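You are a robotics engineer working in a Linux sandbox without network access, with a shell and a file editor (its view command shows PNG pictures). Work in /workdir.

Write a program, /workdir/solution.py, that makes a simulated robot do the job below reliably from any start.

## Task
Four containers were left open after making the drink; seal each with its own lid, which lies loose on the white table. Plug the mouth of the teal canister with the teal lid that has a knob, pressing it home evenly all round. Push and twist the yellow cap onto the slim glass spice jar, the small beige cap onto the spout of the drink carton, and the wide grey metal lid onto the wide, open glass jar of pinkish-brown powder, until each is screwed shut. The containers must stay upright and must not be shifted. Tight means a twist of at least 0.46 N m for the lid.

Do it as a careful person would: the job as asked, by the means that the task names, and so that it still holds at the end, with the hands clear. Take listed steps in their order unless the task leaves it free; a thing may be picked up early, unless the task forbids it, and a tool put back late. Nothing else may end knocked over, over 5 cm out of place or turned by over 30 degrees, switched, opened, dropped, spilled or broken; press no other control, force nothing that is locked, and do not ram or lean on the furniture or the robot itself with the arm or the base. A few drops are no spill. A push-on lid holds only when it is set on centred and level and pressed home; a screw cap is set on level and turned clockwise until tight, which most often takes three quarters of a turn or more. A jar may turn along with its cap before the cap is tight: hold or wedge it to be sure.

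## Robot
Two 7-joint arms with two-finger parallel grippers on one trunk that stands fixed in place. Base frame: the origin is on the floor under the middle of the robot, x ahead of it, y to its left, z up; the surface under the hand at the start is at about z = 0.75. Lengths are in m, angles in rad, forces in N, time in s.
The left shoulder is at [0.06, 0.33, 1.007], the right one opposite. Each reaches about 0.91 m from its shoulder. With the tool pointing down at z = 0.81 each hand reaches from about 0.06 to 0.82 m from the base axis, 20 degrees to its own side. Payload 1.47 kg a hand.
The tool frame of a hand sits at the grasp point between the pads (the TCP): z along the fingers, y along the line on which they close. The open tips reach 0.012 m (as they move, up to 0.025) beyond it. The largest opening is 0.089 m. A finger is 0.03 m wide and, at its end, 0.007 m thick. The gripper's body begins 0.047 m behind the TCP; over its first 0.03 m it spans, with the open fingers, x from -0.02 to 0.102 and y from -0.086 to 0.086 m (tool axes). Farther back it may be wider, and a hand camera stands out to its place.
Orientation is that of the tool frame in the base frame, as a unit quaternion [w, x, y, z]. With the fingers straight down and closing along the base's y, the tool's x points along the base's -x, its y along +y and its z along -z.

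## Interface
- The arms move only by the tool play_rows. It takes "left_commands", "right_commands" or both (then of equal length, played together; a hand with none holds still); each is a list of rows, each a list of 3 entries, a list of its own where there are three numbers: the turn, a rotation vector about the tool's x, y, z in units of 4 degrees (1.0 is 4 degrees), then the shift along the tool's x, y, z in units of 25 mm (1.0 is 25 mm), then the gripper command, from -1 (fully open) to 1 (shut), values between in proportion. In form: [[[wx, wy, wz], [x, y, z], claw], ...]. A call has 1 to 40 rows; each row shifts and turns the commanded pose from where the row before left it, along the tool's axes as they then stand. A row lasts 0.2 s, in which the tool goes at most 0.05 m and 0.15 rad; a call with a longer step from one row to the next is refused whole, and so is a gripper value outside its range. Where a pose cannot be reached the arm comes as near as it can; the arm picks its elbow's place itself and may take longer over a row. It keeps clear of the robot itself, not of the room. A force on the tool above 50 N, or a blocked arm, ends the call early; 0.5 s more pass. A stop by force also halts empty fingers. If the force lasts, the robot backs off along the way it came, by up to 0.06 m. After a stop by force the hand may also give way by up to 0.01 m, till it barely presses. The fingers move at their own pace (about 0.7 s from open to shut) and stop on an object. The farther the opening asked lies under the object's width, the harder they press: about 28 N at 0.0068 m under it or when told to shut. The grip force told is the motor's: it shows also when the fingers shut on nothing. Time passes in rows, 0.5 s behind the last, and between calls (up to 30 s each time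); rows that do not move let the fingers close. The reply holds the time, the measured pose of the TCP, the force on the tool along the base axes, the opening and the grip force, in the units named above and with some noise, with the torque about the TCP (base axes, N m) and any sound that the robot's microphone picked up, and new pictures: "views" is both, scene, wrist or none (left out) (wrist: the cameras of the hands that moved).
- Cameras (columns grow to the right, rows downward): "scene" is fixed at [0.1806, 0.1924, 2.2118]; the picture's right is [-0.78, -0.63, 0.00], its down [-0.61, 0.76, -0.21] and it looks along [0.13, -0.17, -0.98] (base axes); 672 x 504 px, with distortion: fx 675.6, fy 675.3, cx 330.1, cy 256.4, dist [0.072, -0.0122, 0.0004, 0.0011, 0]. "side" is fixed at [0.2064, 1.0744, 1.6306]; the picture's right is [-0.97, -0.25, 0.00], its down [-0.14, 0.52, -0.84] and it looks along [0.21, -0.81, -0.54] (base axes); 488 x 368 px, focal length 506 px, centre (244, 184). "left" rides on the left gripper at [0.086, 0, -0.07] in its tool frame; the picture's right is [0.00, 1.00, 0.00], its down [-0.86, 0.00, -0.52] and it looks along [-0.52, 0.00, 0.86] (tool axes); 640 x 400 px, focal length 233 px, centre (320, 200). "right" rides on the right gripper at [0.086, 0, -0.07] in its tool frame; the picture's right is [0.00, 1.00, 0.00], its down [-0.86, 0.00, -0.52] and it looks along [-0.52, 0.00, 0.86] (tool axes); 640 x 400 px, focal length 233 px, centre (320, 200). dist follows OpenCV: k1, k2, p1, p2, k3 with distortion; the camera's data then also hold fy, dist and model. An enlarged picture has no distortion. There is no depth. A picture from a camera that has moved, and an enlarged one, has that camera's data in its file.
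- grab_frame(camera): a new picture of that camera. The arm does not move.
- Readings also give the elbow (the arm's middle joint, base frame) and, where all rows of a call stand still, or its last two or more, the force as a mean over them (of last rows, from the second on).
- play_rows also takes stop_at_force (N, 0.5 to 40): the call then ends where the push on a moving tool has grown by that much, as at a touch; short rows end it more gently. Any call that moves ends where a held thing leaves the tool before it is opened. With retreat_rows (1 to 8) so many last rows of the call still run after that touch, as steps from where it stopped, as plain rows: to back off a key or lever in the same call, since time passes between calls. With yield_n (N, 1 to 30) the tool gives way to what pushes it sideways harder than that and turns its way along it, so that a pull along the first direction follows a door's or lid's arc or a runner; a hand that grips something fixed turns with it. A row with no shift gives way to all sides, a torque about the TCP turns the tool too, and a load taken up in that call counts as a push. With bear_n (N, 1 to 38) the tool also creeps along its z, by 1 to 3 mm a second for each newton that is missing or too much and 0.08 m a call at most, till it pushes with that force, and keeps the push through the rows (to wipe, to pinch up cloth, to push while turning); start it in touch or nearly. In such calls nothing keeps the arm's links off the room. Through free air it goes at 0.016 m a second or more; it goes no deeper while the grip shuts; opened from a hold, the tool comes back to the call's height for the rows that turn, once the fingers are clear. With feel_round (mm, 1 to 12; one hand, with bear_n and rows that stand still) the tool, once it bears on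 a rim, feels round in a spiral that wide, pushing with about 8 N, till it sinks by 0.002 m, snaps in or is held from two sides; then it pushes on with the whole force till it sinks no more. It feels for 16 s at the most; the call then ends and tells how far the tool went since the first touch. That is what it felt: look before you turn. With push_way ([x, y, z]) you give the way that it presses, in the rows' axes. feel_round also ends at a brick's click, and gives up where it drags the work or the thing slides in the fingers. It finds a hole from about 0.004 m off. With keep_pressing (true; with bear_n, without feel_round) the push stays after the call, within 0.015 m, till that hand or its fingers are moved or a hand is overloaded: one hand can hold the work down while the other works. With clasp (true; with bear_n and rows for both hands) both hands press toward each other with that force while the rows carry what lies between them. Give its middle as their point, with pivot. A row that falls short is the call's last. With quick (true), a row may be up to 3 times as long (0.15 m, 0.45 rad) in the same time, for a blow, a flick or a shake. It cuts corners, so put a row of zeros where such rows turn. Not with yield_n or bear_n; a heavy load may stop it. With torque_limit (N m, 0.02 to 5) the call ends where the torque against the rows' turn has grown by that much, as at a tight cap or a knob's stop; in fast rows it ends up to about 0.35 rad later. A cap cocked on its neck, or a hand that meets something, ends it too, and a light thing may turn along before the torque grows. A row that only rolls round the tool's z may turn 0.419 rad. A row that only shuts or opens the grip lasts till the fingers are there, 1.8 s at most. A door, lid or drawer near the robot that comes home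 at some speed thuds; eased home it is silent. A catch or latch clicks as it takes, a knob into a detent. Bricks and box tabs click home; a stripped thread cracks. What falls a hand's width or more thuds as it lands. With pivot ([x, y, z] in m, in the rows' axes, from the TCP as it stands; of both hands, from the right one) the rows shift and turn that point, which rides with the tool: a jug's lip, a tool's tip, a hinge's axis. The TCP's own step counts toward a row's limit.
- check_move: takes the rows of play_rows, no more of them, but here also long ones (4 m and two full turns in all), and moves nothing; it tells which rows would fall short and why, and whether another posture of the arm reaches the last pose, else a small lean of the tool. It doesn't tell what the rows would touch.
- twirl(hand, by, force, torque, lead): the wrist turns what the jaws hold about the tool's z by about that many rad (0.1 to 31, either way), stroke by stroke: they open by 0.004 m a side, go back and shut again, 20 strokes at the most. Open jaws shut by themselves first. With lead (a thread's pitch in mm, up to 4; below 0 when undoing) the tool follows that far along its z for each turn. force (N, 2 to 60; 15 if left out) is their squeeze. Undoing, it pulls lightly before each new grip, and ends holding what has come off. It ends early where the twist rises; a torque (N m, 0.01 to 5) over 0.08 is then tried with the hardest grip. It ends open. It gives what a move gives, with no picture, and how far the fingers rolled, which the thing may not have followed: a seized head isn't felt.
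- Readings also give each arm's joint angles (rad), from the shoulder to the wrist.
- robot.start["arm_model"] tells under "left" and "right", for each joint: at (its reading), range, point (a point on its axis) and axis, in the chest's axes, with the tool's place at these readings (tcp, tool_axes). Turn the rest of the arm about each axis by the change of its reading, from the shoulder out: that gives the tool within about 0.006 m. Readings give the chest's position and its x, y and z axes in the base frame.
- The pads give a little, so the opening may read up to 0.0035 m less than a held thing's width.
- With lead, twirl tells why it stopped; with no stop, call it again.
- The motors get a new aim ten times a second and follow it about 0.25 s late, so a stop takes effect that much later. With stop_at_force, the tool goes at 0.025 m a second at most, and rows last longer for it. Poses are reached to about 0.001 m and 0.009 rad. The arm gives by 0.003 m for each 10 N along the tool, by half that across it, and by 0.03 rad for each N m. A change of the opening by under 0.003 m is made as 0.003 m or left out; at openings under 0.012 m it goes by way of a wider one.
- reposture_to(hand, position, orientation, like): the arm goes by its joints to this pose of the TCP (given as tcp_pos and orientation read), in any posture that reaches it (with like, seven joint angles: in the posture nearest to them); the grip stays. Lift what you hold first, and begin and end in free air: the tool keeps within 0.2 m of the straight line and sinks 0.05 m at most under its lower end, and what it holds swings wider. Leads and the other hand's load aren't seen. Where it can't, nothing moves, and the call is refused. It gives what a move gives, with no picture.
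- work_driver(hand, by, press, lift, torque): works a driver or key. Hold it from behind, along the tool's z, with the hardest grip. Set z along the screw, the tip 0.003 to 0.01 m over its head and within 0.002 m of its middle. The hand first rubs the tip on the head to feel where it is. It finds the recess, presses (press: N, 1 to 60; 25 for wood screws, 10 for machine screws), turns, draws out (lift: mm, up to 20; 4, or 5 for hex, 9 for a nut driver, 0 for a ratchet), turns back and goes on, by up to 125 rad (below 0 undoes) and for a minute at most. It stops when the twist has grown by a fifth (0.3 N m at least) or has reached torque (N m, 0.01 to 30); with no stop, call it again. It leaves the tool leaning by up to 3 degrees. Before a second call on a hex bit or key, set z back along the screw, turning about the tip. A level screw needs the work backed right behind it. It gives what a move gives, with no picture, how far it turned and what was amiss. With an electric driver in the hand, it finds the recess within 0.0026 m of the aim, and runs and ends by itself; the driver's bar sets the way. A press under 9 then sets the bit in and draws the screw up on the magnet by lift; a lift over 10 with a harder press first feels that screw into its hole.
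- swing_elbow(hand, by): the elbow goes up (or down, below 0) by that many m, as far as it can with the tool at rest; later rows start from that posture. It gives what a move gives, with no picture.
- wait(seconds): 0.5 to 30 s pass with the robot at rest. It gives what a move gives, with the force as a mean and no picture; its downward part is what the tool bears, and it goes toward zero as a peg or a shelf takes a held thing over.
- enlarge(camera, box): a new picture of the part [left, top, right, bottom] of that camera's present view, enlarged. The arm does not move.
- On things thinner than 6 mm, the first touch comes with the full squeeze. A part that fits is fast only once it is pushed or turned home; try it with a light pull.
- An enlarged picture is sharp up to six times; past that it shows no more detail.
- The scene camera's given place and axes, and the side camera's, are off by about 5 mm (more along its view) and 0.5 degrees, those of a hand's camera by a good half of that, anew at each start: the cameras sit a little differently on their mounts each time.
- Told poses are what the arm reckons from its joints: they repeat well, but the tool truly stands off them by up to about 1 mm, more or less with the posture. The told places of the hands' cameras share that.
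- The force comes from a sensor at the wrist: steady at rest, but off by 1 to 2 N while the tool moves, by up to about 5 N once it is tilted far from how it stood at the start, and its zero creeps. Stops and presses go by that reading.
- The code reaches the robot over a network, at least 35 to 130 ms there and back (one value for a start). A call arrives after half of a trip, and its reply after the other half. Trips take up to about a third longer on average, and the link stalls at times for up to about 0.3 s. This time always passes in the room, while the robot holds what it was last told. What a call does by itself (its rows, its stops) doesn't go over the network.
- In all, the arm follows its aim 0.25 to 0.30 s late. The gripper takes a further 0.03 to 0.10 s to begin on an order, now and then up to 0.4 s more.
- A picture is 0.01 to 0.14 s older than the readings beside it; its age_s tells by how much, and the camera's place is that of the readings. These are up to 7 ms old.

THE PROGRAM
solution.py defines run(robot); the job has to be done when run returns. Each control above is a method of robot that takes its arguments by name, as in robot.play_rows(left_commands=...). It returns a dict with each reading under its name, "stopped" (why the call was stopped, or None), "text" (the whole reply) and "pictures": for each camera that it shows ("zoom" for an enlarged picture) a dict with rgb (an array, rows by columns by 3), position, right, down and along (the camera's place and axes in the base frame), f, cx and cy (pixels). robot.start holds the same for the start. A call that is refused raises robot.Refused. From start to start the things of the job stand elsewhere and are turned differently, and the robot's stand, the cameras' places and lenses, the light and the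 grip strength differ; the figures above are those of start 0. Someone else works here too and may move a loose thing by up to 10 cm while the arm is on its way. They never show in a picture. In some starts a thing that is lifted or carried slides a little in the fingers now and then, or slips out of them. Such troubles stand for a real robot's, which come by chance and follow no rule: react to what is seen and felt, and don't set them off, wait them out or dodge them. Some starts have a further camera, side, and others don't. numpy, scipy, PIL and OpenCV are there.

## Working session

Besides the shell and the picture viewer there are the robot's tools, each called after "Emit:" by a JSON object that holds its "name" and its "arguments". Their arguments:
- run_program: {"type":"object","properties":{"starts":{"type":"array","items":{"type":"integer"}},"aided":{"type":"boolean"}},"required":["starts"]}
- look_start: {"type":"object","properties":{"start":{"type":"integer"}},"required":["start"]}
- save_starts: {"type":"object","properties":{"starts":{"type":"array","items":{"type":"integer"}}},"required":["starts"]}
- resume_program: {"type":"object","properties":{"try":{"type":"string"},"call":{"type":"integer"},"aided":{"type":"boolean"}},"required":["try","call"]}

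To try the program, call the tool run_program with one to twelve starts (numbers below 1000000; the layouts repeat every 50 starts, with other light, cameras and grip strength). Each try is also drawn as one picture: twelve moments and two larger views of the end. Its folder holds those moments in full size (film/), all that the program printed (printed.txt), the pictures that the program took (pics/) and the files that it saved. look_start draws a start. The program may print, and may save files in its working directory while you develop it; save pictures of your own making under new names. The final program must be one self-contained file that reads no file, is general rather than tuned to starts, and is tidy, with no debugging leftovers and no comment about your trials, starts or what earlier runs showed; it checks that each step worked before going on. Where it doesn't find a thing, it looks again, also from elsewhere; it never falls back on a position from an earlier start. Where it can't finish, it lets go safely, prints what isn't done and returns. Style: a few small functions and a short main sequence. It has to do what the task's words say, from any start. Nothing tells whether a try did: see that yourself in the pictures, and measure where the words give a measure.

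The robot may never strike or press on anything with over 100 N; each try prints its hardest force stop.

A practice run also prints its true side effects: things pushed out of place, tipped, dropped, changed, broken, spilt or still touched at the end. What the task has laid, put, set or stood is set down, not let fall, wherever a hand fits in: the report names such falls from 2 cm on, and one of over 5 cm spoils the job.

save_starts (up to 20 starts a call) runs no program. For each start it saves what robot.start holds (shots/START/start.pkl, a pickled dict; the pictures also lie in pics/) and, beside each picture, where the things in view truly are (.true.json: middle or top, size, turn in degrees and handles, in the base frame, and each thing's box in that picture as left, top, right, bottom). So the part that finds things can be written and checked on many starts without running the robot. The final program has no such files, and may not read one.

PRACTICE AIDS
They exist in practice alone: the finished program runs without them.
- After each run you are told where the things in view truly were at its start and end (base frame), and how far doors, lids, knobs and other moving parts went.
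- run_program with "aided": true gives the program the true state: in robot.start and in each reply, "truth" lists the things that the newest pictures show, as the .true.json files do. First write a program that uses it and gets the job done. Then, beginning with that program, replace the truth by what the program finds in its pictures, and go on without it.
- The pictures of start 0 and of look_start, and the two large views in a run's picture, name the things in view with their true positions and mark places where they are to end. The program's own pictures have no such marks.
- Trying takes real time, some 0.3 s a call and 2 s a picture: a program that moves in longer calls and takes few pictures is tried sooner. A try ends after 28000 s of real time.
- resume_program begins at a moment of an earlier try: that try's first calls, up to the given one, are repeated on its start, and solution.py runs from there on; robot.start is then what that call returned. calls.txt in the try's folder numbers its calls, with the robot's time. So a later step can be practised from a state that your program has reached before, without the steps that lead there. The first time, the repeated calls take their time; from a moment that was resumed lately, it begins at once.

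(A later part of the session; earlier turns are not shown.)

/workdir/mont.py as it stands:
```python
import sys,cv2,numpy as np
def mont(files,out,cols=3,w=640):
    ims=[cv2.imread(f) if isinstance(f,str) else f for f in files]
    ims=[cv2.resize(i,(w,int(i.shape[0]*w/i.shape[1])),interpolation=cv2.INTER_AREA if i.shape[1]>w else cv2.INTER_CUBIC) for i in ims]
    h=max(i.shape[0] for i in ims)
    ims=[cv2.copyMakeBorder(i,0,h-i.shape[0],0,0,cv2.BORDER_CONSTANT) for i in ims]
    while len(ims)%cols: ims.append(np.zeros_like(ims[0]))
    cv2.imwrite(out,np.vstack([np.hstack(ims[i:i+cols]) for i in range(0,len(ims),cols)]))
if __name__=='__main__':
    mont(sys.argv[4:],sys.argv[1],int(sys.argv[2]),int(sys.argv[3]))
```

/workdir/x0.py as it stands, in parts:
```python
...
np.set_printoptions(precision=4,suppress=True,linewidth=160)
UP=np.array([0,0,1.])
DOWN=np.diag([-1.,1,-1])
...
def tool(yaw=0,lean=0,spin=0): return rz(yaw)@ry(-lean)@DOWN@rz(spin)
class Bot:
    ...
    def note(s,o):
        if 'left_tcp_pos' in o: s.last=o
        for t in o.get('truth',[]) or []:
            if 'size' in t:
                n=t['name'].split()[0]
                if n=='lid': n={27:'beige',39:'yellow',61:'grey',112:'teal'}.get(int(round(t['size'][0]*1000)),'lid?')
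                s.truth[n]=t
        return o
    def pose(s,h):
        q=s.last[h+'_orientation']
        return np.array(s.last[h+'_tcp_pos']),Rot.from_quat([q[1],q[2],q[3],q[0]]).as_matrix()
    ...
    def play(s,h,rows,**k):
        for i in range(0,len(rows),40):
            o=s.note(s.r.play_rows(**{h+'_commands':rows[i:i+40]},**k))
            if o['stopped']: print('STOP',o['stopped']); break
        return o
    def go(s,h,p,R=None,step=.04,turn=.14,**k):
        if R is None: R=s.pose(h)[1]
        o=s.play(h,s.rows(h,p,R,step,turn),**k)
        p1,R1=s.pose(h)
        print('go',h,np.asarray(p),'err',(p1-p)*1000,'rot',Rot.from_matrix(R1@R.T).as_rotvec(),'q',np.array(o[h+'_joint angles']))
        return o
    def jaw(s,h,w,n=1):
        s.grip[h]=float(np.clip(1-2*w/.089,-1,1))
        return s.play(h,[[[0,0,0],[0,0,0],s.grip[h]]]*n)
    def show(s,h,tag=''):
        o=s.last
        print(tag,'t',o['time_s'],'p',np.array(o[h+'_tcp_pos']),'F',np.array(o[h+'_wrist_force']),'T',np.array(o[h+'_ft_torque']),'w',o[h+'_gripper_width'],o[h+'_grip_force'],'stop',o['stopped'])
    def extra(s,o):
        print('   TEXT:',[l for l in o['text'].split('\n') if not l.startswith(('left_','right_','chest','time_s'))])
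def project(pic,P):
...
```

```bash
cd /workdir; ls runs/003_start34 runs/003_start34/pics | head -90 | tr '\n' ' '; head -c 5000 runs/003_start34/printed.txt | cut -c1-220; head -5 runs/003_start34/calls.txt | cut -c1-300; python3 mont.py v/a.png 3 640 $(ls runs/003_start34/pics/*zoom*.png | head -5) $(ls runs/003_start34/pics/*zoom*.png | tail -3);  python3 mont.py v/b.png 4 488 $(ls runs/003_start34/pics/*zoom*.png | tail -11 | head -8)
```

```text
runs/003_start34: calls.txt film film.png pics printed.txt solution.py  runs/003_start34/pics: 000_left.json 000_left.png 000_right.json 000_right.png 000_scene.json 000_scene.png 000_side.json 000_side.png 003_left.json 003_left.png 005_zoom.json 005_zoom.png 008_left.json 008_left.png 010_zoom.json 010_zoom.png 013_left.json 013_left.png 015_zoom.json 015_zoom.png 018_left.json 018_left.png 019_zoom.json 019_zoom.png 023_left.json 023_left.png 024_zoom.json 024_zoom.png 028_side.json 028_side.png 029_zoom.json 029_zoom.png 030_zoom.json 030_zoom.png 031_zoom.json 031_zoom.png 032_zoom.json 032_zoom.png 033_zoom.json 033_zoom.png 034_zoom.json 034_zoom.png 035_zoom.json 035_zoom.png 036_zoom.json 036_zoom.png 038_right.json 038_right.png 039_zoom.json 039_zoom.png 043_right.json 043_right.png 044_zoom.json 044_zoom.png 048_right.json 048_right.png 049_zoom.json 049_zoom.png [{'name': 'canister', 'centre': [0.325, -0.114, 0.817], 'size': [0.106, 0.106, 0.135], 'yaw': 30.0, 'tilt': 0, 'foot_top_z': [0.75, 0.885]}, {'name': 'spice jar', 'centre': [0.538, 0.032, 0.8], 'size': [0.043, 0.043, 0.1
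go right [ 0.3  -0.45  1.15] err [-0.2 -0.4  0.1] rot [ 0.004 -0.002  0.   ] q [ 0.892 -1.014 -0.595  2.025 -0.543  1.979 -2.829]
go left [0.5   0.248 1.05 ] err [-0.8 -1.1  0.6] rot [ 0.     0.    -0.002] q [ 0.808 -0.133 -0.581  1.922 -0.075  1.332 -2.892]
go left [0.5   0.248 0.83 ] err [ 0.9  1.2 -0.4] rot [0. 0. 0.] q [ 0.737  0.168 -0.557  2.302  0.136  0.702 -3.061]
yellow {'position': array([0.4155, 0.2486, 0.8998]), 'right': array([-0.001,  1.   ,  0.001]), 'down': array([0.8554, 0.0004, 0.518 ]), 'along': array([ 0.518 ,  0.0013, -0.8554]), 'f': 1095.0, 'cx': 327.1, 'cy': 202.4, 
go left [0.5   0.248 1.05 ] err [-0.6  0.3 -0.5] rot [0. 0. 0.] q [ 0.731 -0.129 -0.511  1.925 -0.066  1.328 -2.904]
go left [0.58  0.338 1.05 ] err [-0.8 -0.3  0.6] rot [-0.002  0.002 -0.002] q [ 2.061 -1.002 -1.304  1.552 -0.986  1.806 -2.522]
go left [0.58  0.338 0.83 ] err [ 0.9  0.3 -0.3] rot [ 0.     0.    -0.002] q [ 1.988 -1.262 -1.59   1.911 -1.285  1.454 -2.407]
grey {'position': array([0.4958, 0.3379, 0.8998]), 'right': array([-0.0002,  1.    ,  0.0014]), 'down': array([ 0.8555, -0.0006,  0.5179]), 'along': array([ 0.5179,  0.0013, -0.8555]), 'f': 727.2, 'cx': 320.0, 'cy': 203.
go left [0.58  0.338 1.05 ] err [-0.2 -0.2 -0.9] rot [ 0.    -0.004  0.008] q [ 2.053 -0.998 -1.307  1.562 -0.986  1.792 -2.513]
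go left [0.619 0.222 1.05 ] err [-0.6  0.2 -0.6] rot [ 0.006 -0.002  0.004] q [ 2.456 -0.967 -1.464  1.318 -1.004  1.803 -2.405]
go left [0.619 0.222 0.923] err [-0.5  0.1  0.7] rot [-0.002  0.006 -0.006] q [ 2.353 -1.114 -1.559  1.6   -1.107  1.573 -2.335]
carob {'position': array([0.5336, 0.2222, 0.9943]), 'right': array([ 0.0067,  1.    , -0.0014]), 'down': array([ 0.8582, -0.0051,  0.5132]), 'along': array([ 0.5133, -0.0046, -0.8582]), 'f': 660.1, 'cx': 318.6, 'cy': 198
go left [0.619 0.222 1.05 ] err [-0.2 -0.8  0.5] rot [-0.006  0.    -0.004] q [ 2.454 -0.955 -1.478  1.314 -0.979  1.787 -2.421]
go left [0.65  0.068 1.05 ] err [-1.9 12.7 -1.4] rot [0.002 0.    0.004] q [ 3.067 -1.042 -1.62   0.777 -1.154  1.909 -2.379]
go left [0.65  0.068 0.84 ] err [ 0.4 -0.3 -0.3] rot [0.002 0.    0.002] q [ 2.84  -1.293 -1.71   1.279 -1.267  1.524 -2.19 ]
teal {'position': array([0.5649, 0.067 , 0.9097]), 'right': array([-0.0021,  1.    ,  0.003 ]), 'down': array([0.8555, 0.0002, 0.5178]), 'along': array([ 0.5178,  0.0038, -0.8555]), 'f': 465.4, 'cx': 320.0, 'cy': 200.0, 
go left [0.65  0.068 1.05 ] err [ -1.5   1.2 -14.7] rot [-0.002 -0.004  0.002] q [ 3.063 -1.052 -1.639  0.813 -1.138  1.869 -2.356]
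go left [0.538 0.032 1.05 ] err [-0.3 -0.1 -0.3] rot [ 0.002 -0.006 -0.006] q [ 2.8   -0.988 -1.424  1.351 -1.023  1.813 -2.028]
go left [0.538 0.032 0.92 ] err [-0.2  0.   0.3] rot [-0.004  0.006  0.004] q [ 2.697 -1.154 -1.518  1.634 -1.147  1.59  -1.932]
spice {'position': array([0.4531, 0.0309, 0.9911]), 'right': array([-0.0042,  1.    , -0.0029]), 'down': array([0.8592, 0.0051, 0.5116]), 'along': array([ 0.5116, -0.0003, -0.8592]), 'f': 1095.0, 'cx': 317.6, 'cy': 197.6
go left [0.538 0.032 1.05 ] err [-0.9 -0.4 -0.2] rot [ 0.002 -0.002 -0.004] q [ 2.8   -0.977 -1.435  1.349 -1.007  1.806 -2.032]
go left [0.3  0.45 1.15] err [ 0.1 -1.3  0. ] rot [-0.002  0.     0.004] q [ 1.592 -1.401 -0.487  1.934 -0.777  2.424 -2.276]
go right [ 0.43  -0.252  1.05 ] err [-0.2 -0.1 -0.4] rot [-0.004  0.004 -0.002] q [ 1.22  -0.534 -0.796  2.128 -0.377  1.421 -2.58 ]
go right [ 0.43  -0.252  0.83 ] err [ 0.9  1.2 -0.1] rot [ 0.004 -0.004  0.004] q [ 1.433 -0.185 -1.241  2.55  -0.279
1 2.4 s play_rows
2 4.8 s play_rows
3 7.3 s play_rows
4 7.4 s enlarge
5 9.2 s play_rows
```

View /workdir/v/a.png

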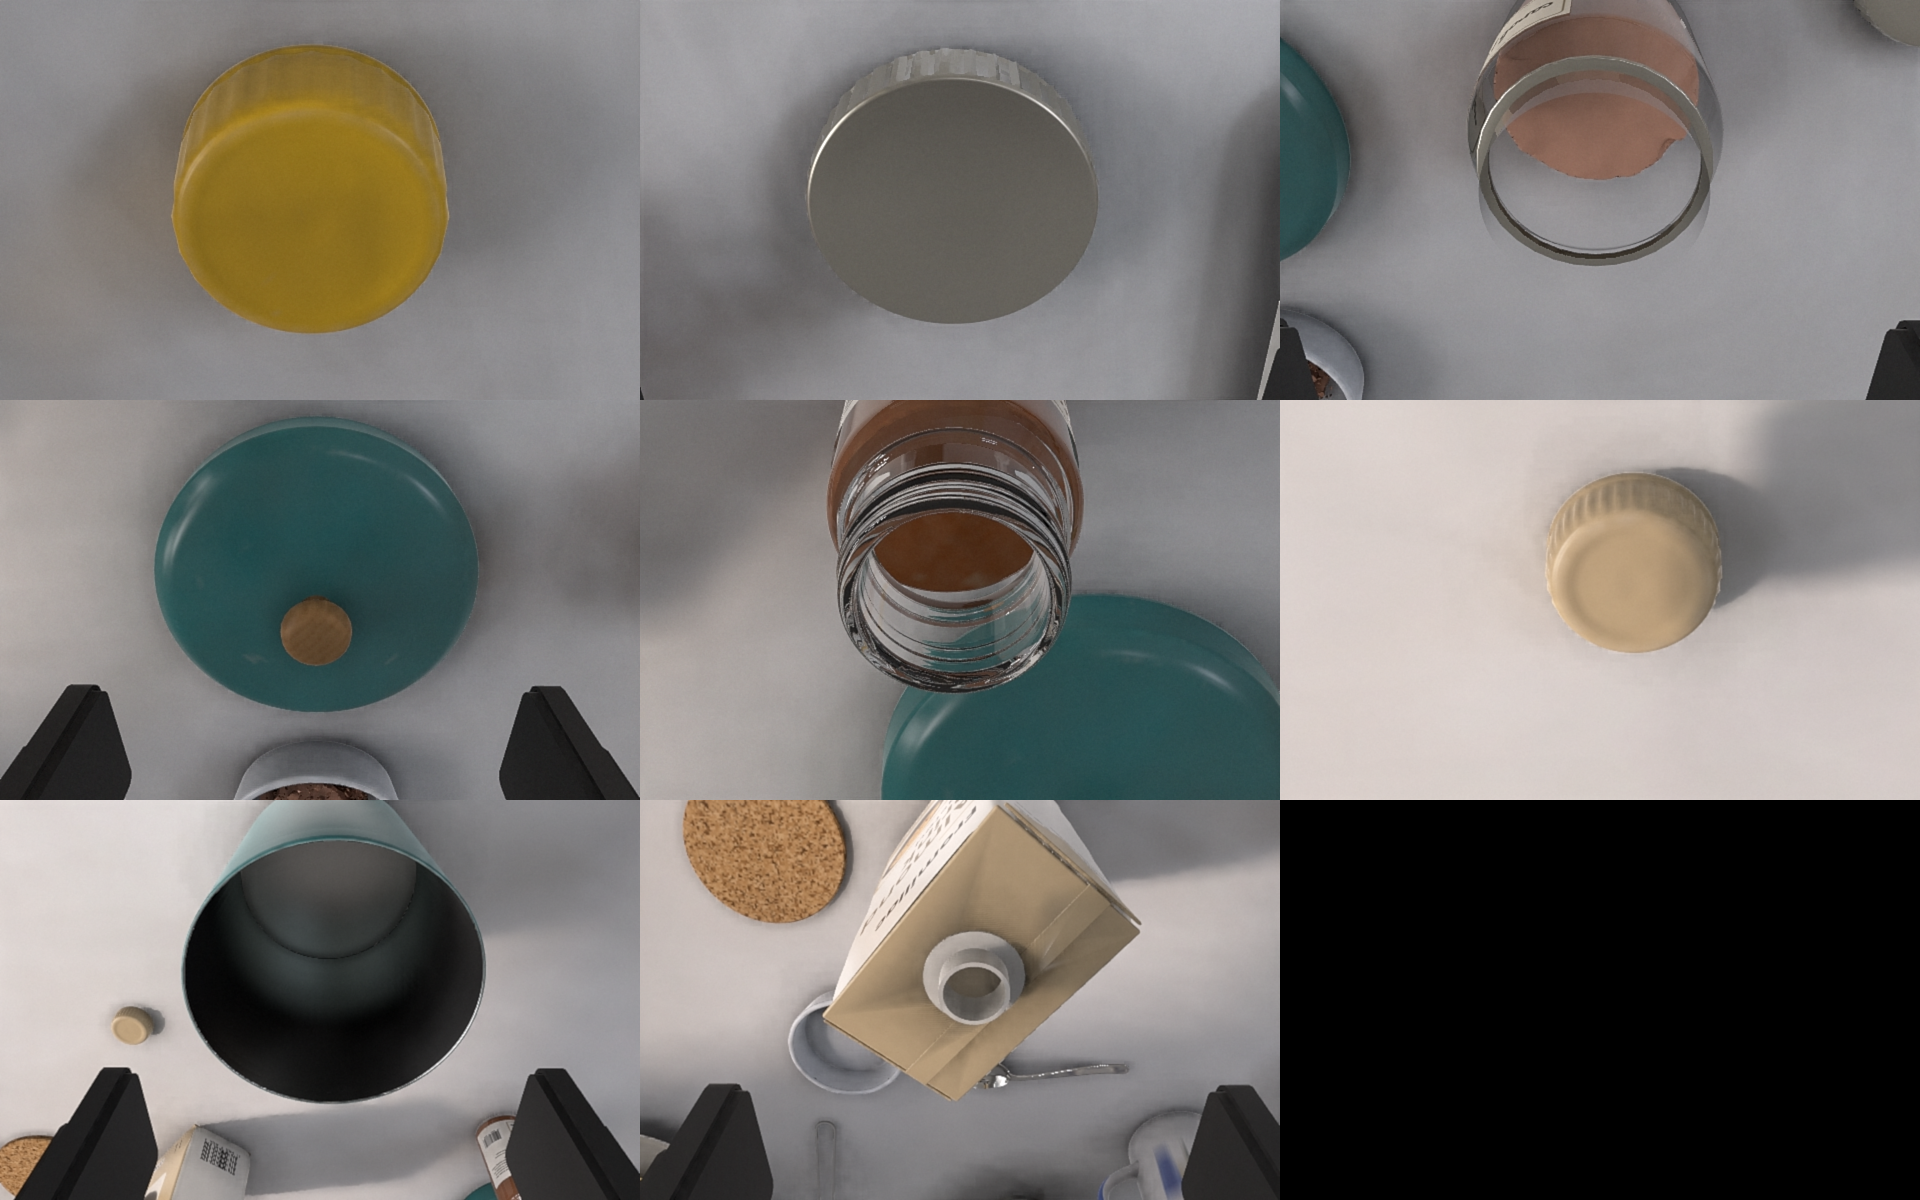

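View /workdir/v/b.png

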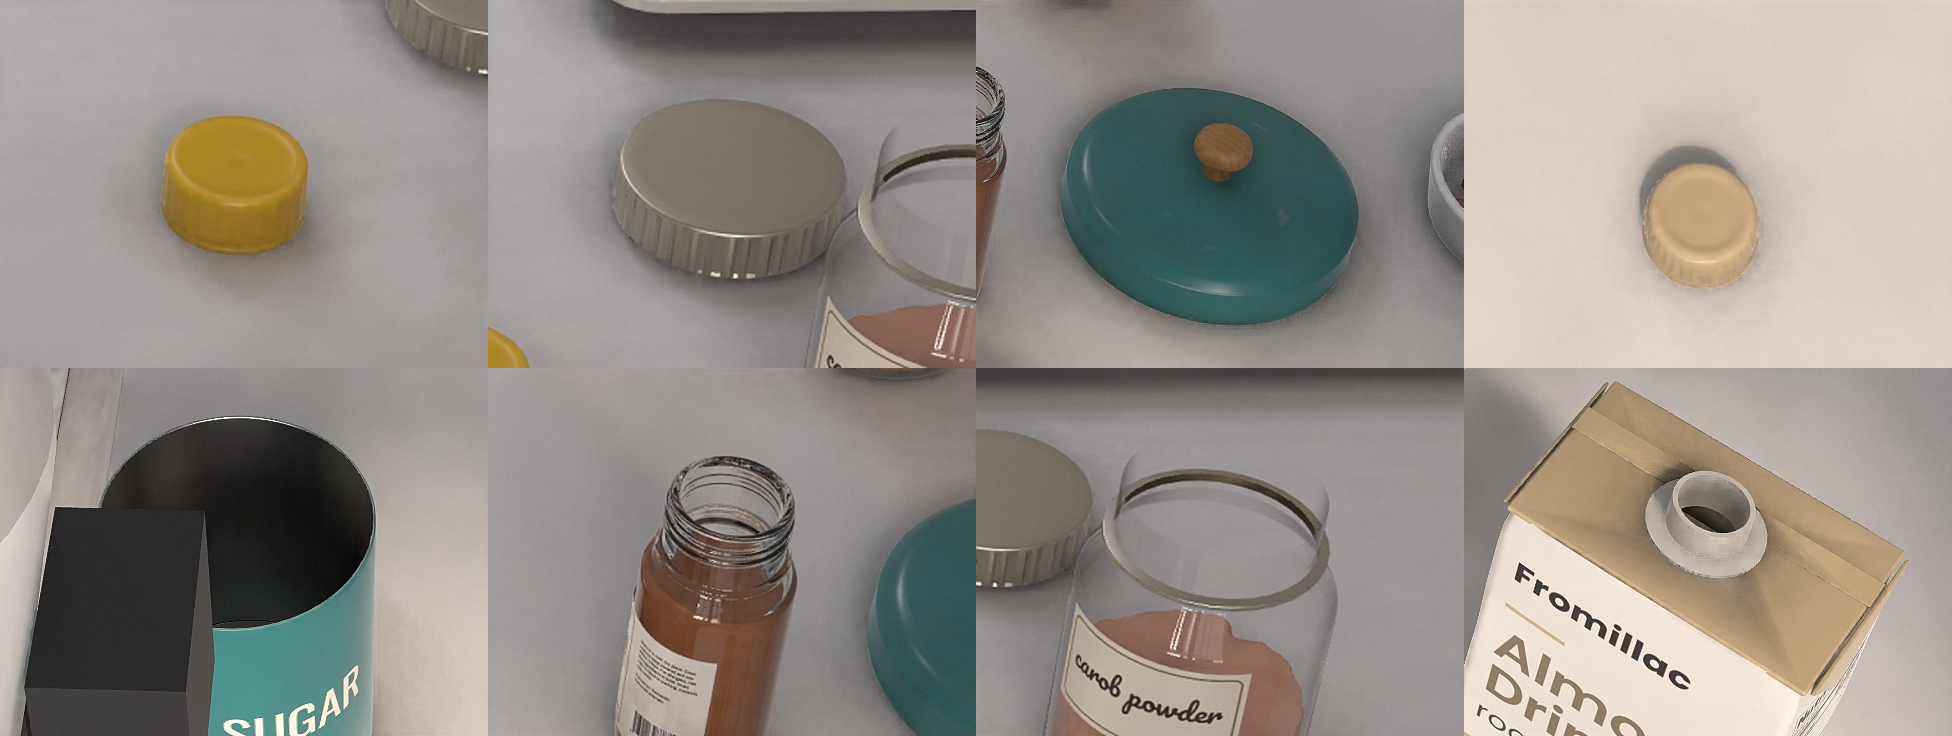

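```bash
cd /workdir
cat > e2.py <<'E'
def run(robot):
    b=Bot(robot); h='left'
    b.go('right',[.3,-.45,1.15],tool())
    b.go(h,[.38,.2,1.0],tool(-.3))
    for w in (.089,.075,.061,.045,.027,.015,0):
        b.jaw(h,w,4)
        b.go(h,[.38,.2,.785],tool(-.3))
        o=b.go(h,[.38,.2,.75],tool(-.3),step=.001,stop_at_force=3)
        b.show(h,f'w={w}'); b.extra(o)
        o=b.note(robot.wait(seconds=.5)); b.show(h,'  rest')
        b.go(h,[.38,.2,.80],tool(-.3))
    # does a zero row move it / are rows relative to the commanded pose?
    for i in range(3):
        b.play(h,[[[0,0,0],[0,0,0],1]]*2); b.show(h,'zero')
    for i in range(3):
        b.play(h,[[[0,0,0],[0.02,0,0],1]]); b.show(h,'0.5mm')
    b.jaw(h,.089,3)
    o=robot.check_move(left_commands=[[[0,0,0],[-20,0,0],-1]]); print(o)
E
cat x0.py e2.py > solution.py
```

```text
(no output)
```

Emit:
{"name": "run_program", "arguments": {"starts": [34], "aided": true}}

```text
start 34: the program ran to its end; ended at 67 s after 45 calls; force stops 0; side effects: none; picture: runs/004_start34/film.png
truly, at the start (base frame, m): canister middle [0.325, -0.114, 0.817], turned 30.0 degrees; spice jar middle [0.538, 0.032, 0.8], turned -133.0 degrees; almond drink carton middle [0.583, -0.228, 0.851], turned -40.0 degrees; carob jar middle [0.619, 0.222, 0.801], turned -34.0 degrees; lid middle [0.43, -0.252, 0.755], turned -90.0 degrees; lid middle [0.5, 0.248, 0.759], turned -90.0 degrees
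truly, at the end (base frame, m): canister middle [0.325, -0.114, 0.817], turned 30.0 degrees; spice jar middle [0.538, 0.032, 0.8], turned -133.0 degrees; almond drink carton middle [0.583, -0.228, 0.851], turned -40.0 degrees; carob jar middle [0.619, 0.222, 0.801], turned -34.0 degrees; lid middle [0.5, 0.248, 0.759], turned -90.0 degrees; lid middle [0.58, 0.338, 0.757], turned -90.0 degrees; lid middle [0.65, 0.068, 0.772], turned -90.0 degrees; kitchen scale tare button middle [0.572, 0.44, 0.769], slid to -0.0 (shut 0.0, open 0.002); kitchen scale middle [0.655, 0.5, 0.759], turned -87.0 degrees; small dish middle [0.775, 0.068, 0.763], turned -90.0 degrees
truly, parts that move: kitchen scale tare button slides from 0 (shut) to 2 (open) mm: -0 at the start, -0 to -0 on the way, -0 at the end
119  2.693 -0.023  0.529 -3.035]
zero t 61.3 p [0.3797 0.2007 0.8003] F [ 0.1  0.1 -0.4] T [-0.02  0.02  0.  ] w 0.0 22.6 stop None
zero t 62.3 p [0.3796 0.2007 0.8003] F [ 0.1  0.  -0.4] T [ 0.    0.01 -0.01] w 0.0 23.3 stop None
zero t 63.3 p [0.3796 0.2007 0.8003] F [ 0.2  0.  -0.4] T [ 0.    0.02 -0.01] w 0.0 22.7 stop None
0.5mm t 64.0 p [0.3796 0.2007 0.8003] F [ 0.1  0.  -0.3] T [ 0.    0.02 -0.01] w 0.0 22.8 stop None
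0.5mm t 64.8 p [0.3787 0.2007 0.8   ] F [-0.1  0.2 -0.3] T [-0.03 -0.01  0.  ] w 0.0 22.8 stop None
0.5mm t 65.6 p [0.3789 0.2007 0.8   ] F [ 0.   0.1 -0.3] T [-0.02  0.    0.  ] w 0.0 22.9 stop None
{'stopped': None, 'text': 'left hand would fall short: row 1 (row 1: joint 7 at its end (1 is at the shoulder); short by 0.119 m and 0.0 rad; no clear posture reaches the last pose from here)', 'left hand would fall short': 'row 1 (row 1: joint 7 at its end (1 is at the shoulder); short by 0.119 m and 0.0 rad; no clear posture reaches the last pose from here)', 'truth': [{'name': 'canister', 'centre': [0.325, -0.114, 0.817], 'size': [0.106, 0.106, 0.135], 'yaw': 30.0, 'tilt': 0, 'foot_top_z': [0.75, 0.885]}, {'name': 'spice jar', 'centre': [0.538, 0.032, 0.8], 'size': [0.043, 0.043, 0.1], 'yaw': -133.0, 'tilt': 0, 'foot_top_z': [0.75, 0.85]}, {'name': 'almond drink carton', 'centre': [0.583, -0.228, 0.851], 'size': [0.09, 0.061, 0.203], 'yaw': -40.0, 'tilt': 0, 'foot_top_z': [0.75, 0.953]}, {'name': 'carob jar', 'centre': [0.619, 0.222, 0.801], 'size': [0.072, 0.072, 0.103], 'yaw': -34.0, 'tilt': 0, 'foot_top_z': [0.75, 0.853]}, {'name': 'lid', 'centre': [0.5, 0.248, 0.759], 'size': [0.039, 0.039, 0.018], 'yaw': -90.0, 'tilt': 0, 'foot_top_z': [0.75, 0.768]}, {'name': 'lid', 'centre': [0.58, 0.338, 0.757], 'size': [0.061, 0.061, 0.015], 'yaw': -90.0, 'tilt': 0, 'foot_top_z': [0.75, 0.765]}, {'name': 'lid', 'centre': [0.65, 0.068, 0.772], 'size': [0.112, 0.112, 0.044], 'yaw': -90.0, 'tilt': 0, 'foot_top_z': [0.75, 0.794], 'handles': [[0.65, 0.068, 0.789]]}, {'name': 'kitchen scale tare button', 'centre': [0.572, 0.44, 0.769], 'handles': [[0.572, 0.44, 0.771]], 'moves': 'slides', 'axis': [0.0, 0.0, -1.0], 'now': -0.0, 'shut_open': [0.0, 0.002]}, {'name': 'kitchen scale', 'centre':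 [0.655, 0.5, 0.759], 'size': [0.17, 0.22, 0.018], 'yaw': -87.0, 'tilt': 0, 'foot_top_z': [0.75, 0.768]}, {'name': 'small dish', 'centre': [0.775, 0.068, 0.763], 'size': [0.085, 0.085, 0.026], 'yaw': -90.0, 'tilt': 0, 'foot_top_z': [0.75, 0.776]}], 'pictures': {}}
```

```bash
cd /workdir; d=$(ls -d runs/* | tail -1); grep -v '^go' $d/printed.txt | cut -c1-600
```

```text
STOP stopped in row 25 (left hand): the force on the tool changed by as much as was asked; the commanded pose now lies on the row's line, as far along as the tool got
w=0.089 t 12.4 p [0.3797 0.1997 0.762 ] F [-0.1  0.   0.4] T [ 0.    0.01 -0.01] w 0.0889 0.1 stop stopped in row 25 (left hand): the force on the tool changed by as much as was asked; the commanded pose now lies on the row's line, as far along as the tool got
   TEXT: ["left joints allow a turn about the tool's z of: [0.0, -6.109]", 'head pan, tilt: [-0.072, 0.864]', "stopped in row 25 (left hand): the force on the tool changed by as much as was asked; the commanded pose now lies on the row's line, as far along as the tool got"]
  rest t 13.5 p [0.3797 0.1997 0.7621] F [-0.1 -0.1  0.3] T [0. 0. 0.] w 0.0889 0.1 stop None
STOP stopped in row 20 (left hand): the force on the tool changed by as much as was asked; the commanded pose now lies on the row's line, as far along as the tool got
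w=0.075 t 21.2 p [0.3806 0.2    0.7671] F [0.  0.  0.6] T [-0.02  0.01  0.01] w 0.0749 0.2 stop stopped in row 20 (left hand): the force on the tool changed by as much as was asked; the commanded pose now lies on the row's line, as far along as the tool got
   TEXT: ["left joints allow a turn about the tool's z of: [0.0, -6.109]", 'head pan, tilt: [-0.072, 0.864]', "stopped in row 20 (left hand): the force on the tool changed by as much as was asked; the commanded pose now lies on the row's line, as far along as the tool got"]
  rest t 22.2 p [0.3806 0.2    0.7671] F [ 0.  -0.1  0.4] T [0.   0.01 0.  ] w 0.0749 0.0 stop None
STOP stopped in row 16 (left hand): the force on the tool changed by as much as was asked; the commanded pose now lies on the row's line, as far along as the tool got
w=0.061 t 29.2 p [0.3799 0.1998 0.7711] F [-0.1  0.2  0.6] T [-0.01  0.01  0.02] w 0.0608 0.2 stop stopped in row 16 (left hand): the force on the tool changed by as much as was asked; the commanded pose now lies on the row's line, as far along as the tool got
   TEXT: ["left joints allow a turn about the tool's z of: [0.0, -6.109]", 'head pan, tilt: [-0.072, 0.864]', "stopped in row 16 (left hand): the force on the tool changed by as much as was asked; the commanded pose now lies on the row's line, as far along as the tool got"]
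  rest t 30.2 p [0.38   0.1998 0.7711] F [-0.1  0.2  0.4] T [0.   0.01 0.02] w 0.0608 0.1 stop None
STOP stopped in row 14 (left hand): the force on the tool changed by as much as was asked; the commanded pose now lies on the row's line, as far along as the tool got
w=0.045 t 36.7 p [0.3803 0.2005 0.7734] F [-0.4  0.1  0.6] T [-0.02 -0.05  0.  ] w 0.0446 0.0 stop stopped in row 14 (left hand): the force on the tool changed by as much as was asked; the commanded pose now lies on the row's line, as far along as the tool got
   TEXT: ["left joints allow a turn about the tool's z of: [0.0, -6.109]", 'head pan, tilt: [-0.072, 0.864]', "stopped in row 14 (left hand): the force on the tool changed by as much as was asked; the commanded pose now lies on the row's line, as far along as the tool got"]
  rest t 37.7 p [0.3804 0.2005 0.7735] F [-0.3  0.2  0.4] T [-0.03 -0.05 -0.01] w 0.0446 0.0 stop None
STOP stopped in row 12 (left hand): the force on the tool changed by as much as was asked; the commanded pose now lies on the row's line, as far along as the tool got
w=0.027 t 43.9 p [0.3806 0.1997 0.7751] F [-0.2  0.4  0.5] T [-0.05 -0.02  0.02] w 0.0266 0.2 stop stopped in row 12 (left hand): the force on the tool changed by as much as was asked; the commanded pose now lies on the row's line, as far along as the tool got
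   TEXT: ["left joints allow a turn about the tool's z of: [0.0, -6.109]", 'head pan, tilt: [-0.072, 0.864]', "stopped in row 12 (left hand): the force on the tool changed by as much as was asked; the commanded pose now lies on the row's line, as far along as the tool got"]
  rest t 44.9 p [0.3806 0.1997 0.7751] F [-0.1  0.3  0.3] T [-0.05 -0.02  0.01] w 0.0266 0.1 stop None
STOP stopped in row 12 (left hand): the force on the tool changed by as much as was asked; the commanded pose now lies on the row's line, as far along as the tool got
w=0.015 t 51.2 p [0.3804 0.1997 0.7753] F [-0.1  0.4  0.1] T [-0.06 -0.02  0.  ] w 0.0148 0.1 stop stopped in row 12 (left hand): the force on the tool changed by as much as was asked; the commanded pose now lies on the row's line, as far along as the tool got
   TEXT: ["left joints allow a turn about the tool's z of: [0.0, -6.109]", 'head pan, tilt: [-0.072, 0.864]', "stopped in row 12 (left hand): the force on the tool changed by as much as was asked; the commanded pose now lies on the row's line, as far along as the tool got"]
  rest t 52.3 p [0.3805 0.1996 0.7753] F [-0.2  0.4  0.2] T [-0.06 -0.01  0.01] w 0.0148 0.1 stop None
STOP stopped in row 13 (left hand): the force on the tool changed by as much as was asked; the commanded pose now lies on the row's line, as far along as the tool got
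w=0 t 58.5 p [0.38   0.1992 0.7742] F [0.  0.1 0.2] T [-0.03 -0.01  0.  ] w 0.0 22.2 stop stopped in row 13 (left hand): the force on the tool changed by as much as was asked; the commanded pose now lies on the row's line, as far along as the tool got
   TEXT: ["left joints allow a turn about the tool's z of: [0.0, -6.109]", 'head pan, tilt: [-0.072, 0.864]', "stopped in row 13 (left hand): the force on the tool changed by as much as was asked; the commanded pose now lies on the row's line, as far along as the tool got"]
  rest t 59.6 p [0.3799 0.1992 0.7742] F [-0.1  0.1  0.1] T [-0.02 -0.01  0.  ] w 0.0 22.6 stop None
zero t 61.3 p [0.3797 0.2007 0.8003] F [ 0.1  0.1 -0.4] T [-0.02  0.02  0.  ] w 0.0 22.6 stop None
zero t 62.3 p [0.3796 0.2007 0.8003] F [ 0.1  0.  -0.4] T [ 0.    0.01 -0.01] w 0.0 23.3 stop None
zero t 63.3 p [0.3796 0.2007 0.8003] F [ 0.2  0.  -0.4] T [ 0.    0.02 -0.01] w 0.0 22.7 stop None
0.5mm t 64.0 p [0.3796 0.2007 0.8003] F [ 0.1  0.  -0.3] T [ 0.    0.02 -0.01] w 0.0 22.8 stop None
0.5mm t 64.8 p [0.3787 0.2007 0.8   ] F [-0.1  0.2 -0.3] T [-0.03 -0.01  0.  ] w 0.0 22.8 stop None
0.5mm t 65.6 p [0.3789 0.2007 0.8   ] F [ 0.   0.1 -0.3] T [-0.02  0.    0.  ] w 0.0 22.9 stop None
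{'stopped': None, 'text': 'left hand would fall short: row 1 (row 1: joint 7 at its end (1 is at the shoulder); short by 0.119 m and 0.0 rad; no clear posture reaches the last pose from here)', 'left hand would fall short': 'row 1 (row 1: joint 7 at its end (1 is at the shoulder); short by 0.119 m and 0.0 rad; no clear posture reaches the last pose from here)', 'truth': [{'name': 'canister', 'centre': [0.325, -0.114, 0.817], 'size': [0.106, 0.106, 0.135], 'yaw': 30.0, 'tilt': 0, 'foot_top_z': [0.75, 0.885]}, {'name': 'spice jar', 'centre': [0.538, 0.032, 0.8], 'size': [0.043, 0.043, 0.1], 'yaw
```

```bash
cd /workdir
python3 - <<'E'
import re
s=open('/workdir/x0.py').read()
s=s.replace("UP=np.array","_L=open('log.txt','w')\ndef print(*a):\n    _L.write(' '.join(str(x) for x in a)+'\\n'); _L.flush()\nUP=np.array",1)
s=s.replace("if o['stopped']: print('STOP',o['stopped']); break","if o['stopped']: break")
s=s.replace("'stop',o['stopped'])","'stop',(o['stopped'] or '')[:110])").replace("'chest','time_s'","'chest','time_s','head pan','stopped in','left joints','right joints'")
s=s.replace("        print('go',h,np.asarray(p)","        if np.linalg.norm(p1-p)>.003 and not o['stopped']: print('go',h,np.asarray(p)")
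s+='''
def tip(w): return np.interp(w,[0,.015,.027,.045,.061,.075,.089],[.0242,.0253,.025,.0235,.021,.017,.012])
def rot(a,t):
    K=np.array([[0,-a[2],a[1]],[a[2],0,-a[0]],[-a[1],a[0],0]])
    return np.eye(3)+np.sin(t)*K+(1-np.cos(t))*K@K
class Kin:
    def __init__(s,start,h):
        m=start['arm_model'][h]; c=np.array(start['chest position']); A=np.array(start['chest axes']).T
        s.at=np.array(m['at']); s.lo,s.hi=np.array(m['range']).T
        s.pt=np.array(m['point'])@A.T+c; s.ax=np.array(m['axis'])@A.T; s.ax/=np.linalg.norm(s.ax,axis=1)[:,None]
        s.p=A@m['tcp']+c; s.R=Rot.from_matrix(A@np.array(m['tool_axes']).T).as_matrix()
    def fk(s,q):
        R=np.eye(3); t=np.zeros(3); P=[];Z=[]
        for i in range(7):
            P.append(R@s.pt[i]+t); Z.append(R@s.ax[i])
            Q=rot(s.ax[i],q[i]-s.at[i]); t=t+R@(s.pt[i]-Q@s.pt[i]); R=R@Q
        return R@s.p+t,R@s.R,np.array(P),np.array(Z)
    def ik(s,p,R,q,n=60):
        q=np.array(q,float)
        for i in range(n):
            p0,R0,P,Z=s.fk(q)
            e=np.r_[p-p0,.3*Rot.from_matrix(R@R0.T).as_rotvec()]
            if np.linalg.norm(e)<3e-4: return q
            J=np.vstack([np.cross(Z,p0-P).T,.3*Z.T])
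            d=J.T@np.linalg.solve(J@J.T+1e-4*np.eye(6),e)
            q=np.clip(q+d*min(1,.4/np.abs(d).max()),s.lo+.02,s.hi-.02)
        return None
def quat(R):
    x,y,z,w=Rot.from_matrix(R).as_quat(); return [w,x,y,z]
def nominal(h,p,q7=0):
    s=1 if h=='left' else -1
    a=np.arctan2(p[1]-.33*s,p[0]-.06)
    return np.array([-s*a,.1,0,1.7,0,1.5,q7])
def repose(b,h,p,R,like):
    o=b.note(b.r.reposture_to(hand=h,position=list(map(float,p)),orientation=quat(R),like=list(map(float,like))))
    print('repose',np.array(like),'->',np.array(o[h+'_joint angles']),o['time_s']); return o
'''
open('/workdir/x0.py','w').write(s)
E
cat > t1.py <<'E'
exec(open('x0.py').read().replace("def print(","def _print("))
st=pickle.load(open('shots/34/start.pkl','rb'))
for h in ('left','right'):
  k=Kin(st,h)
  print(h,k.fk(k.at)[:2])
  for q in ([0,0,0,0,0,0,0],[0,0,0,1.57,0,1.57,0],[0.3,0.3,0,1.57,0,1.57,0],[0,0,0,3.,0,0,0]):
    p,R,P,Z=k.fk(np.array(q)); print(q,p,R[:,0],R[:,2],P[3],P[4])
k=Kin(st,'left')
for q,p in (([ 2.697,-1.154,-1.518,1.634,-1.147,1.59,-1.932],[0.538,0.032,0.92 ]),([ 0.737,0.168,-0.557,2.302,0.136,0.702,-3.061],[.5,.248,.83])): print(k.fk(np.array(q))[0]-p)
E
python3 t1.py
```

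```text
left (array([0.3647, 0.1418, 1.1418]), array([[-1.    ,  0.0003,  0.    ],
       [ 0.0003,  1.    ,  0.0009],
       [ 0.    ,  0.0009, -1.    ]]))
[0, 0, 0, 0, 0, 0, 0] [-0.0409  0.33    1.8892] [-1.      0.0002 -0.0002] [-0.0002  0.0001  1.    ] [0.1126 0.3298 1.2998] [0.0351 0.3299 1.6423]
[0, 0, 0, 1.57, 0, 1.57, 0] [0.5314 0.3298 1.1309] [ 1.     -0.0002  0.0018] [ 0.0018  0.     -1.    ] [0.1126 0.3298 1.2998] [0.455  0.3298 1.3776]
[0.3, 0.3, 0, 1.57, 0, 1.57, 0] [0.5252 0.1859 0.9861] [ 0.9131 -0.2826 -0.2938] [-0.2807  0.0869 -0.9559] [0.1907 0.2894 1.2712] [0.5252 0.1859 1.2443]
[0, 0, 0, 3.0, 0, 0, 0] [0.3477 0.3298 0.7381] [ 0.99   -0.0002  0.1413] [ 0.1413 -0.     -0.99  ] [0.1126 0.3298 1.2998] [0.2376 0.3298 0.9717]
right (array([ 0.3709, -0.1255,  1.1092]), array([[-1.    ,  0.0009,  0.0005],
       [ 0.0009,  1.    , -0.    ],
       [-0.0005,  0.    , -1.    ]]))
[0, 0, 0, 0, 0, 0, 0] [-0.0411 -0.33    1.8891] [-1.      0.0003  0.    ] [ 0. -0.  1.] [ 0.1124 -0.3301  1.2998] [ 0.0349 -0.3301  1.6424]
[0, 0, 0, 1.57, 0, 1.57, 0] [ 0.5312 -0.3302  1.131 ] [ 1.     -0.0002  0.0016] [ 0.0016  0.     -1.    ] [ 0.1124 -0.3301  1.2998] [ 0.4549 -0.3303  1.3776]
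[0.3, 0.3, 0, 1.57, 0, 1.57, 0] [ 0.5251 -0.1863  0.9862] [ 0.9132  0.2822 -0.294 ] [-0.2809 -0.0868 -0.9558] [ 0.1905 -0.2898  1.2712] [ 0.5251 -0.1864  1.2443]
[0, 0, 0, 3.0, 0, 0, 0] [ 0.3475 -0.3301  0.7381] [ 0.99   -0.0003  0.1411] [ 0.1411 -0.     -0.99  ] [ 0.1124 -0.3301  1.2998] [ 0.2374 -0.3302  0.9716]
[ 0.0001 -0.0008  0.0006]
[ 0.001   0.0006 -0.0008]
```

```bash
cd /workdir; cat >> x0.py <<'E'
def turn(b,h,ang,piv,step=.1,**k):
    """clockwise about the vertical through piv"""
    p,R=b.pose(h); n=max(1,int(np.ceil(abs(ang)/step)))
    w=R.T@(-UP)*ang/n/np.radians(4)
    o=b.play(h,[[list(w),[0,0,0],b.grip[h]]]*n,pivot=list(R.T@(np.array([piv[0],piv[1],piv[2]])-p)),**k)
    return o
def yawof(b,h):
    R=b.pose(h)[1]; return np.degrees(np.arctan2(R[1,1],R[0,1]))
def things(b,cam='scene'):
    o=b.r.grab_frame(camera=cam); b.note(o)
    for t in o['truth']:
        if t['name'].split()[0] in('lid','spice','carob','almond','canister'): print('    ',t['name'],t['size'][0],t['centre'],t['yaw'],t['tilt'],t['foot_top_z'],{k:v for k,v in t.items() if k not in('name','size','centre','yaw','tilt','foot_top_z','box')})
E
cat > e3.py <<'E'
def run(robot):
    b=Bot(robot); h='left'
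    b.go('right',[.3,-.45,1.15],tool())
    y=np.array([.5,.248]); J=np.array([.538,.032])
    R=tool(0.6,0,np.pi)
    repose(b,h,[*y,1.0],R,nominal(h,y))
    b.jaw(h,.06,2)
    z=.75+.003+tip(.039)
    b.go(h,[*y,z+.03],R); b.go(h,[*y,z],R,step=.01); b.show(h,'at')
    b.jaw(h,0); b.show(h,'grip')
    b.go(h,[*y,.95],R,views='wrist'); b.show(h,'lift')
    b.go(h,[*J,.95],R)
    b.go(h,[*J,z+.1+.01],R); b.go(h,[*J,z+.1+.005],R); b.show(h,'over')
    o=b.go(h,[*J,z+.07],R,step=.001,stop_at_force=4); b.show(h,'touch')
    o=b.play(h,[[[0,0,0],[0,0,0],1]]*5,bear_n=10,views='wrist'); b.show(h,'bear'); b.extra(o)
    for i in range(10):
        o=turn(b,h,.35,b.pose(h)[0],bear_n=10,torque_limit=.6); b.show(h,f'turn {yawof(b,h):.0f}'); b.extra(o)
        if i%3==0 or o['stopped']: things(b,'side')
        if o['stopped']: break
E
cat x0.py e3.py > solution.py; cat > lg.sh <<'E'
d=$(ls -d /workdir/runs/* | tail -1); echo $d; cat $d/log.txt | cut -c1-${1:-260}
E
```

```text
(no output)
```

Emit:
{"name": "run_program", "arguments": {"starts": [34], "aided": true}}

```text
start 34: the program ran to its end; ended at 38 s after 26 calls; force stops 0; side effects: cinnamon/cap is still touched; picture: runs/005_start34/film.png
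truly, at the start (base frame, m): canister middle [0.325, -0.114, 0.817], turned 30.0 degrees; spice jar middle [0.538, 0.032, 0.8], turned -133.0 degrees; almond drink carton middle [0.583, -0.228, 0.851], turned -40.0 degrees; carob jar middle [0.619, 0.222, 0.801], turned -34.0 degrees; lid middle [0.43, -0.252, 0.755], turned -90.0 degrees; lid middle [0.5, 0.248, 0.759], turned -90.0 degrees
truly, at the end (base frame, m): canister middle [0.325, -0.114, 0.817], turned 30.0 degrees; spice jar middle [0.539, 0.03, 0.8], turned -164.0 degrees; almond drink carton middle [0.583, -0.228, 0.851], turned -40.0 degrees; carob jar middle [0.619, 0.222, 0.801], turned -34.0 degrees; lid middle [0.539, 0.031, 0.846], turned 69.0 degrees; lid middle [0.65, 0.068, 0.772], turned -90.0 degrees; small dish middle [0.775, 0.068, 0.763], turned -90.0 degrees; lid middle [0.43, -0.252, 0.755], turned -90.0 degrees; lid middle [0.58, 0.338, 0.757], turned -90.0 degrees; painted mug middle [0.85, -0.07, 0.801], turned -90.0 degrees; teaspoon middle [0.77, -0.172, 0.757], turned -90.0 degrees; coaster middle [0.595, -0.357, 0.753], turned -78.0 degrees; small dish middle [0.735, -0.317, 0.763], turned -90.0 degrees; kitchen scale tare button middle [0.572, 0.44, 0.769], slid to -0.0 (shut 0.0, open 0.002); syrup bottle middle [0.975, 0.12, 0.833], turned -96.0 degrees; syrup bottle flip lid middle [0.975, 0.12, 0.921], turned to -0.0 degrees (shut 0.0, open 150.0)
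truly, parts that move: kitchen scale tare button slides from 0 (shut) to 2 (open) mm: -0 at the start, -0 to -0 on the way, -0 at the end; syrup bottle flip lid turns from 0 (shut) to 150 (open) degrees: -0 at the start, -0 to -0 on the way, -0 at the end
```

```bash
cd /workdir; sh lg.sh | grep -v -e canister -e almond -e carob
```

```text
/workdir/runs/005_start34
repose [0.1842 0.1    0.     1.7    0.     1.5    0.    ] -> [-0.192 -0.098  0.361  2.046  0.035  1.19   0.754] 6.8
at t 10.8 p [0.5008 0.2481 0.7772] F [ 0.1 -0.1  0.4] T [0.01 0.01 0.01] w 0.0601 0.1 stop 
grip t 12.3 p [0.5005 0.2482 0.7773] F [0.  0.  0.4] T [-0.02  0.    0.01] w 0.0389 28.7 stop 
lift t 14.1 p [0.5005 0.2468 0.9505] F [-0.2  0.1 -0.2] T [-0.02 -0.04  0.01] w 0.0389 27.8 stop 
over t 17.7 p [0.5378 0.0314 0.8817] F [ 0.  -0.1  0.1] T [0.   0.   0.01] w 0.0389 27.4 stop 
touch t 22.0 p [0.5378 0.0319 0.8657] F [-0.1 -0.1  0.3] T [0.03 0.01 0.02] w 0.0389 27.5 stop stopped in row 19 (left hand): the force on the tool changed by as much as was asked; the commanded pose now l
bear t 23.6 p [0.5382 0.0315 0.8657] F [-2.7  2.5 10. ] T [ 0.14  0.24 -0.01] w 0.0389 27.9 stop 
   TEXT: []
turn -76 t 25.0 p [0.5406 0.0305 0.8658] F [ 1.5 -0.2  8.9] T [-0.05  0.02  0.04] w 0.0389 27.7 stop 
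   TEXT: []
     spice jar 0.043 [0.54, 0.03, 0.8] -149.0 1 [0.75, 0.85] {}
     lid 0.039 [0.54, 0.03, 0.848] -110.0 1 [0.838, 0.857] {}
     lid 0.112 [0.65, 0.068, 0.772] -90.0 0 [0.75, 0.794] {'handles': [[0.65, 0.068, 0.789]]}
     lid 0.027 [0.43, -0.252, 0.755] -90.0 0 [0.75, 0.761] {}
     lid 0.061 [0.58, 0.338, 0.757] -90.0 0 [0.75, 0.765] {}
turn -96 t 26.4 p [0.5404 0.0301 0.8657] F [ 1.2 -0.4  8.9] T [-0.02  0.    0.02] w 0.0389 28.3 stop 
   TEXT: []
turn -116 t 27.8 p [0.5405 0.0295 0.8655] F [ 1.1 -0.7  9.1] T [-0.13  0.    0.04] w 0.0389 27.3 stop 
   TEXT: []
turn -136 t 29.2 p [0.5405 0.0299 0.8653] F [ 1.2 -0.8  9.3] T [-0.06 -0.01  0.03] w 0.0389 27.6 stop 
   TEXT: []
     spice jar 0.043 [0.54, 0.03, 0.8] -152.0 1 [0.75, 0.85] {}
     lid 0.039 [0.54, 0.03, 0.847] -170.0 1 [0.838, 0.856] {}
     lid 0.112 [0.65, 0.068, 0.772] -90.0 0 [0.75, 0.794] {'handles': [[0.65, 0.068, 0.789]]}
     lid 0.027 [0.43, -0.252, 0.755] -90.0 0 [0.75, 0.761] {}
     lid 0.061 [0.58, 0.338, 0.757] -90.0 0 [0.75, 0.765] {}
turn -156 t 30.6 p [0.54  0.029 0.865] F [ 0.2 -1.2  9.2] T [0.   0.01 0.05] w 0.0389 27.8 stop 
   TEXT: []
turn -176 t 32.0 p [0.5397 0.0291 0.8646] F [ 0.5 -1.3 10. ] T [-0.02  0.01  0.01] w 0.0389 27.6 stop 
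   TEXT: []
turn 164 t 33.4 p [0.5391 0.029  0.8645] F [-0.2 -0.8  9.7] T [ 0.01 -0.04  0.03] w 0.0389 27.9 stop 
   TEXT: []
     spice jar 0.043 [0.539, 0.029, 0.8] -159.0 0 [0.75, 0.85] {}
     lid 0.039 [0.539, 0.03, 0.846] 129.0 0 [0.837, 0.856] {}
     lid 0.112 [0.65, 0.068, 0.772] -90.0 0 [0.75, 0.794] {'handles': [[0.65, 0.068, 0.789]]}
     lid 0.027 [0.43, -0.252, 0.755] -90.0 0 [0.75, 0.761] {}
     lid 0.061 [0.58, 0.338, 0.757] -90.0 0 [0.75, 0.765] {}
turn 144 t 34.9 p [0.5387 0.0294 0.8643] F [-2.4  0.2 11.3] T [0.17 0.11 0.04] w 0.0389 28.0 stop 
   TEXT: []
turn 124 t 36.2 p [0.5385 0.0298 0.8644] F [-1.1 -0.2  8.6] T [ 0.07 -0.05  0.03] w 0.0389 28.2 stop 
   TEXT: []
turn 104 t 37.6 p [0.5386 0.0302 0.8643] F [-1.3  0.2  9.3] T [ 0.05 -0.04  0.02] w 0.0389 28.2 stop 
   TEXT: []
     spice jar 0.043 [0.539, 0.03, 0.8] -164.0 0 [0.75, 0.85] {}
     lid 0.039 [0.539, 0.031, 0.846] 69.0 1 [0.836, 0.855] {}
     lid 0.112 [0.65, 0.068, 0.772] -90.0 0 [0.75, 0.794] {'handles': [[0.65, 0.068, 0.789]]}
     lid 0.027 [0.43, -0.252, 0.755] -90.0 0 [0.75, 0.761] {}
     lid 0.061 [0.58, 0.338, 0.757] -90.0 0 [0.75, 0.765] {}
```

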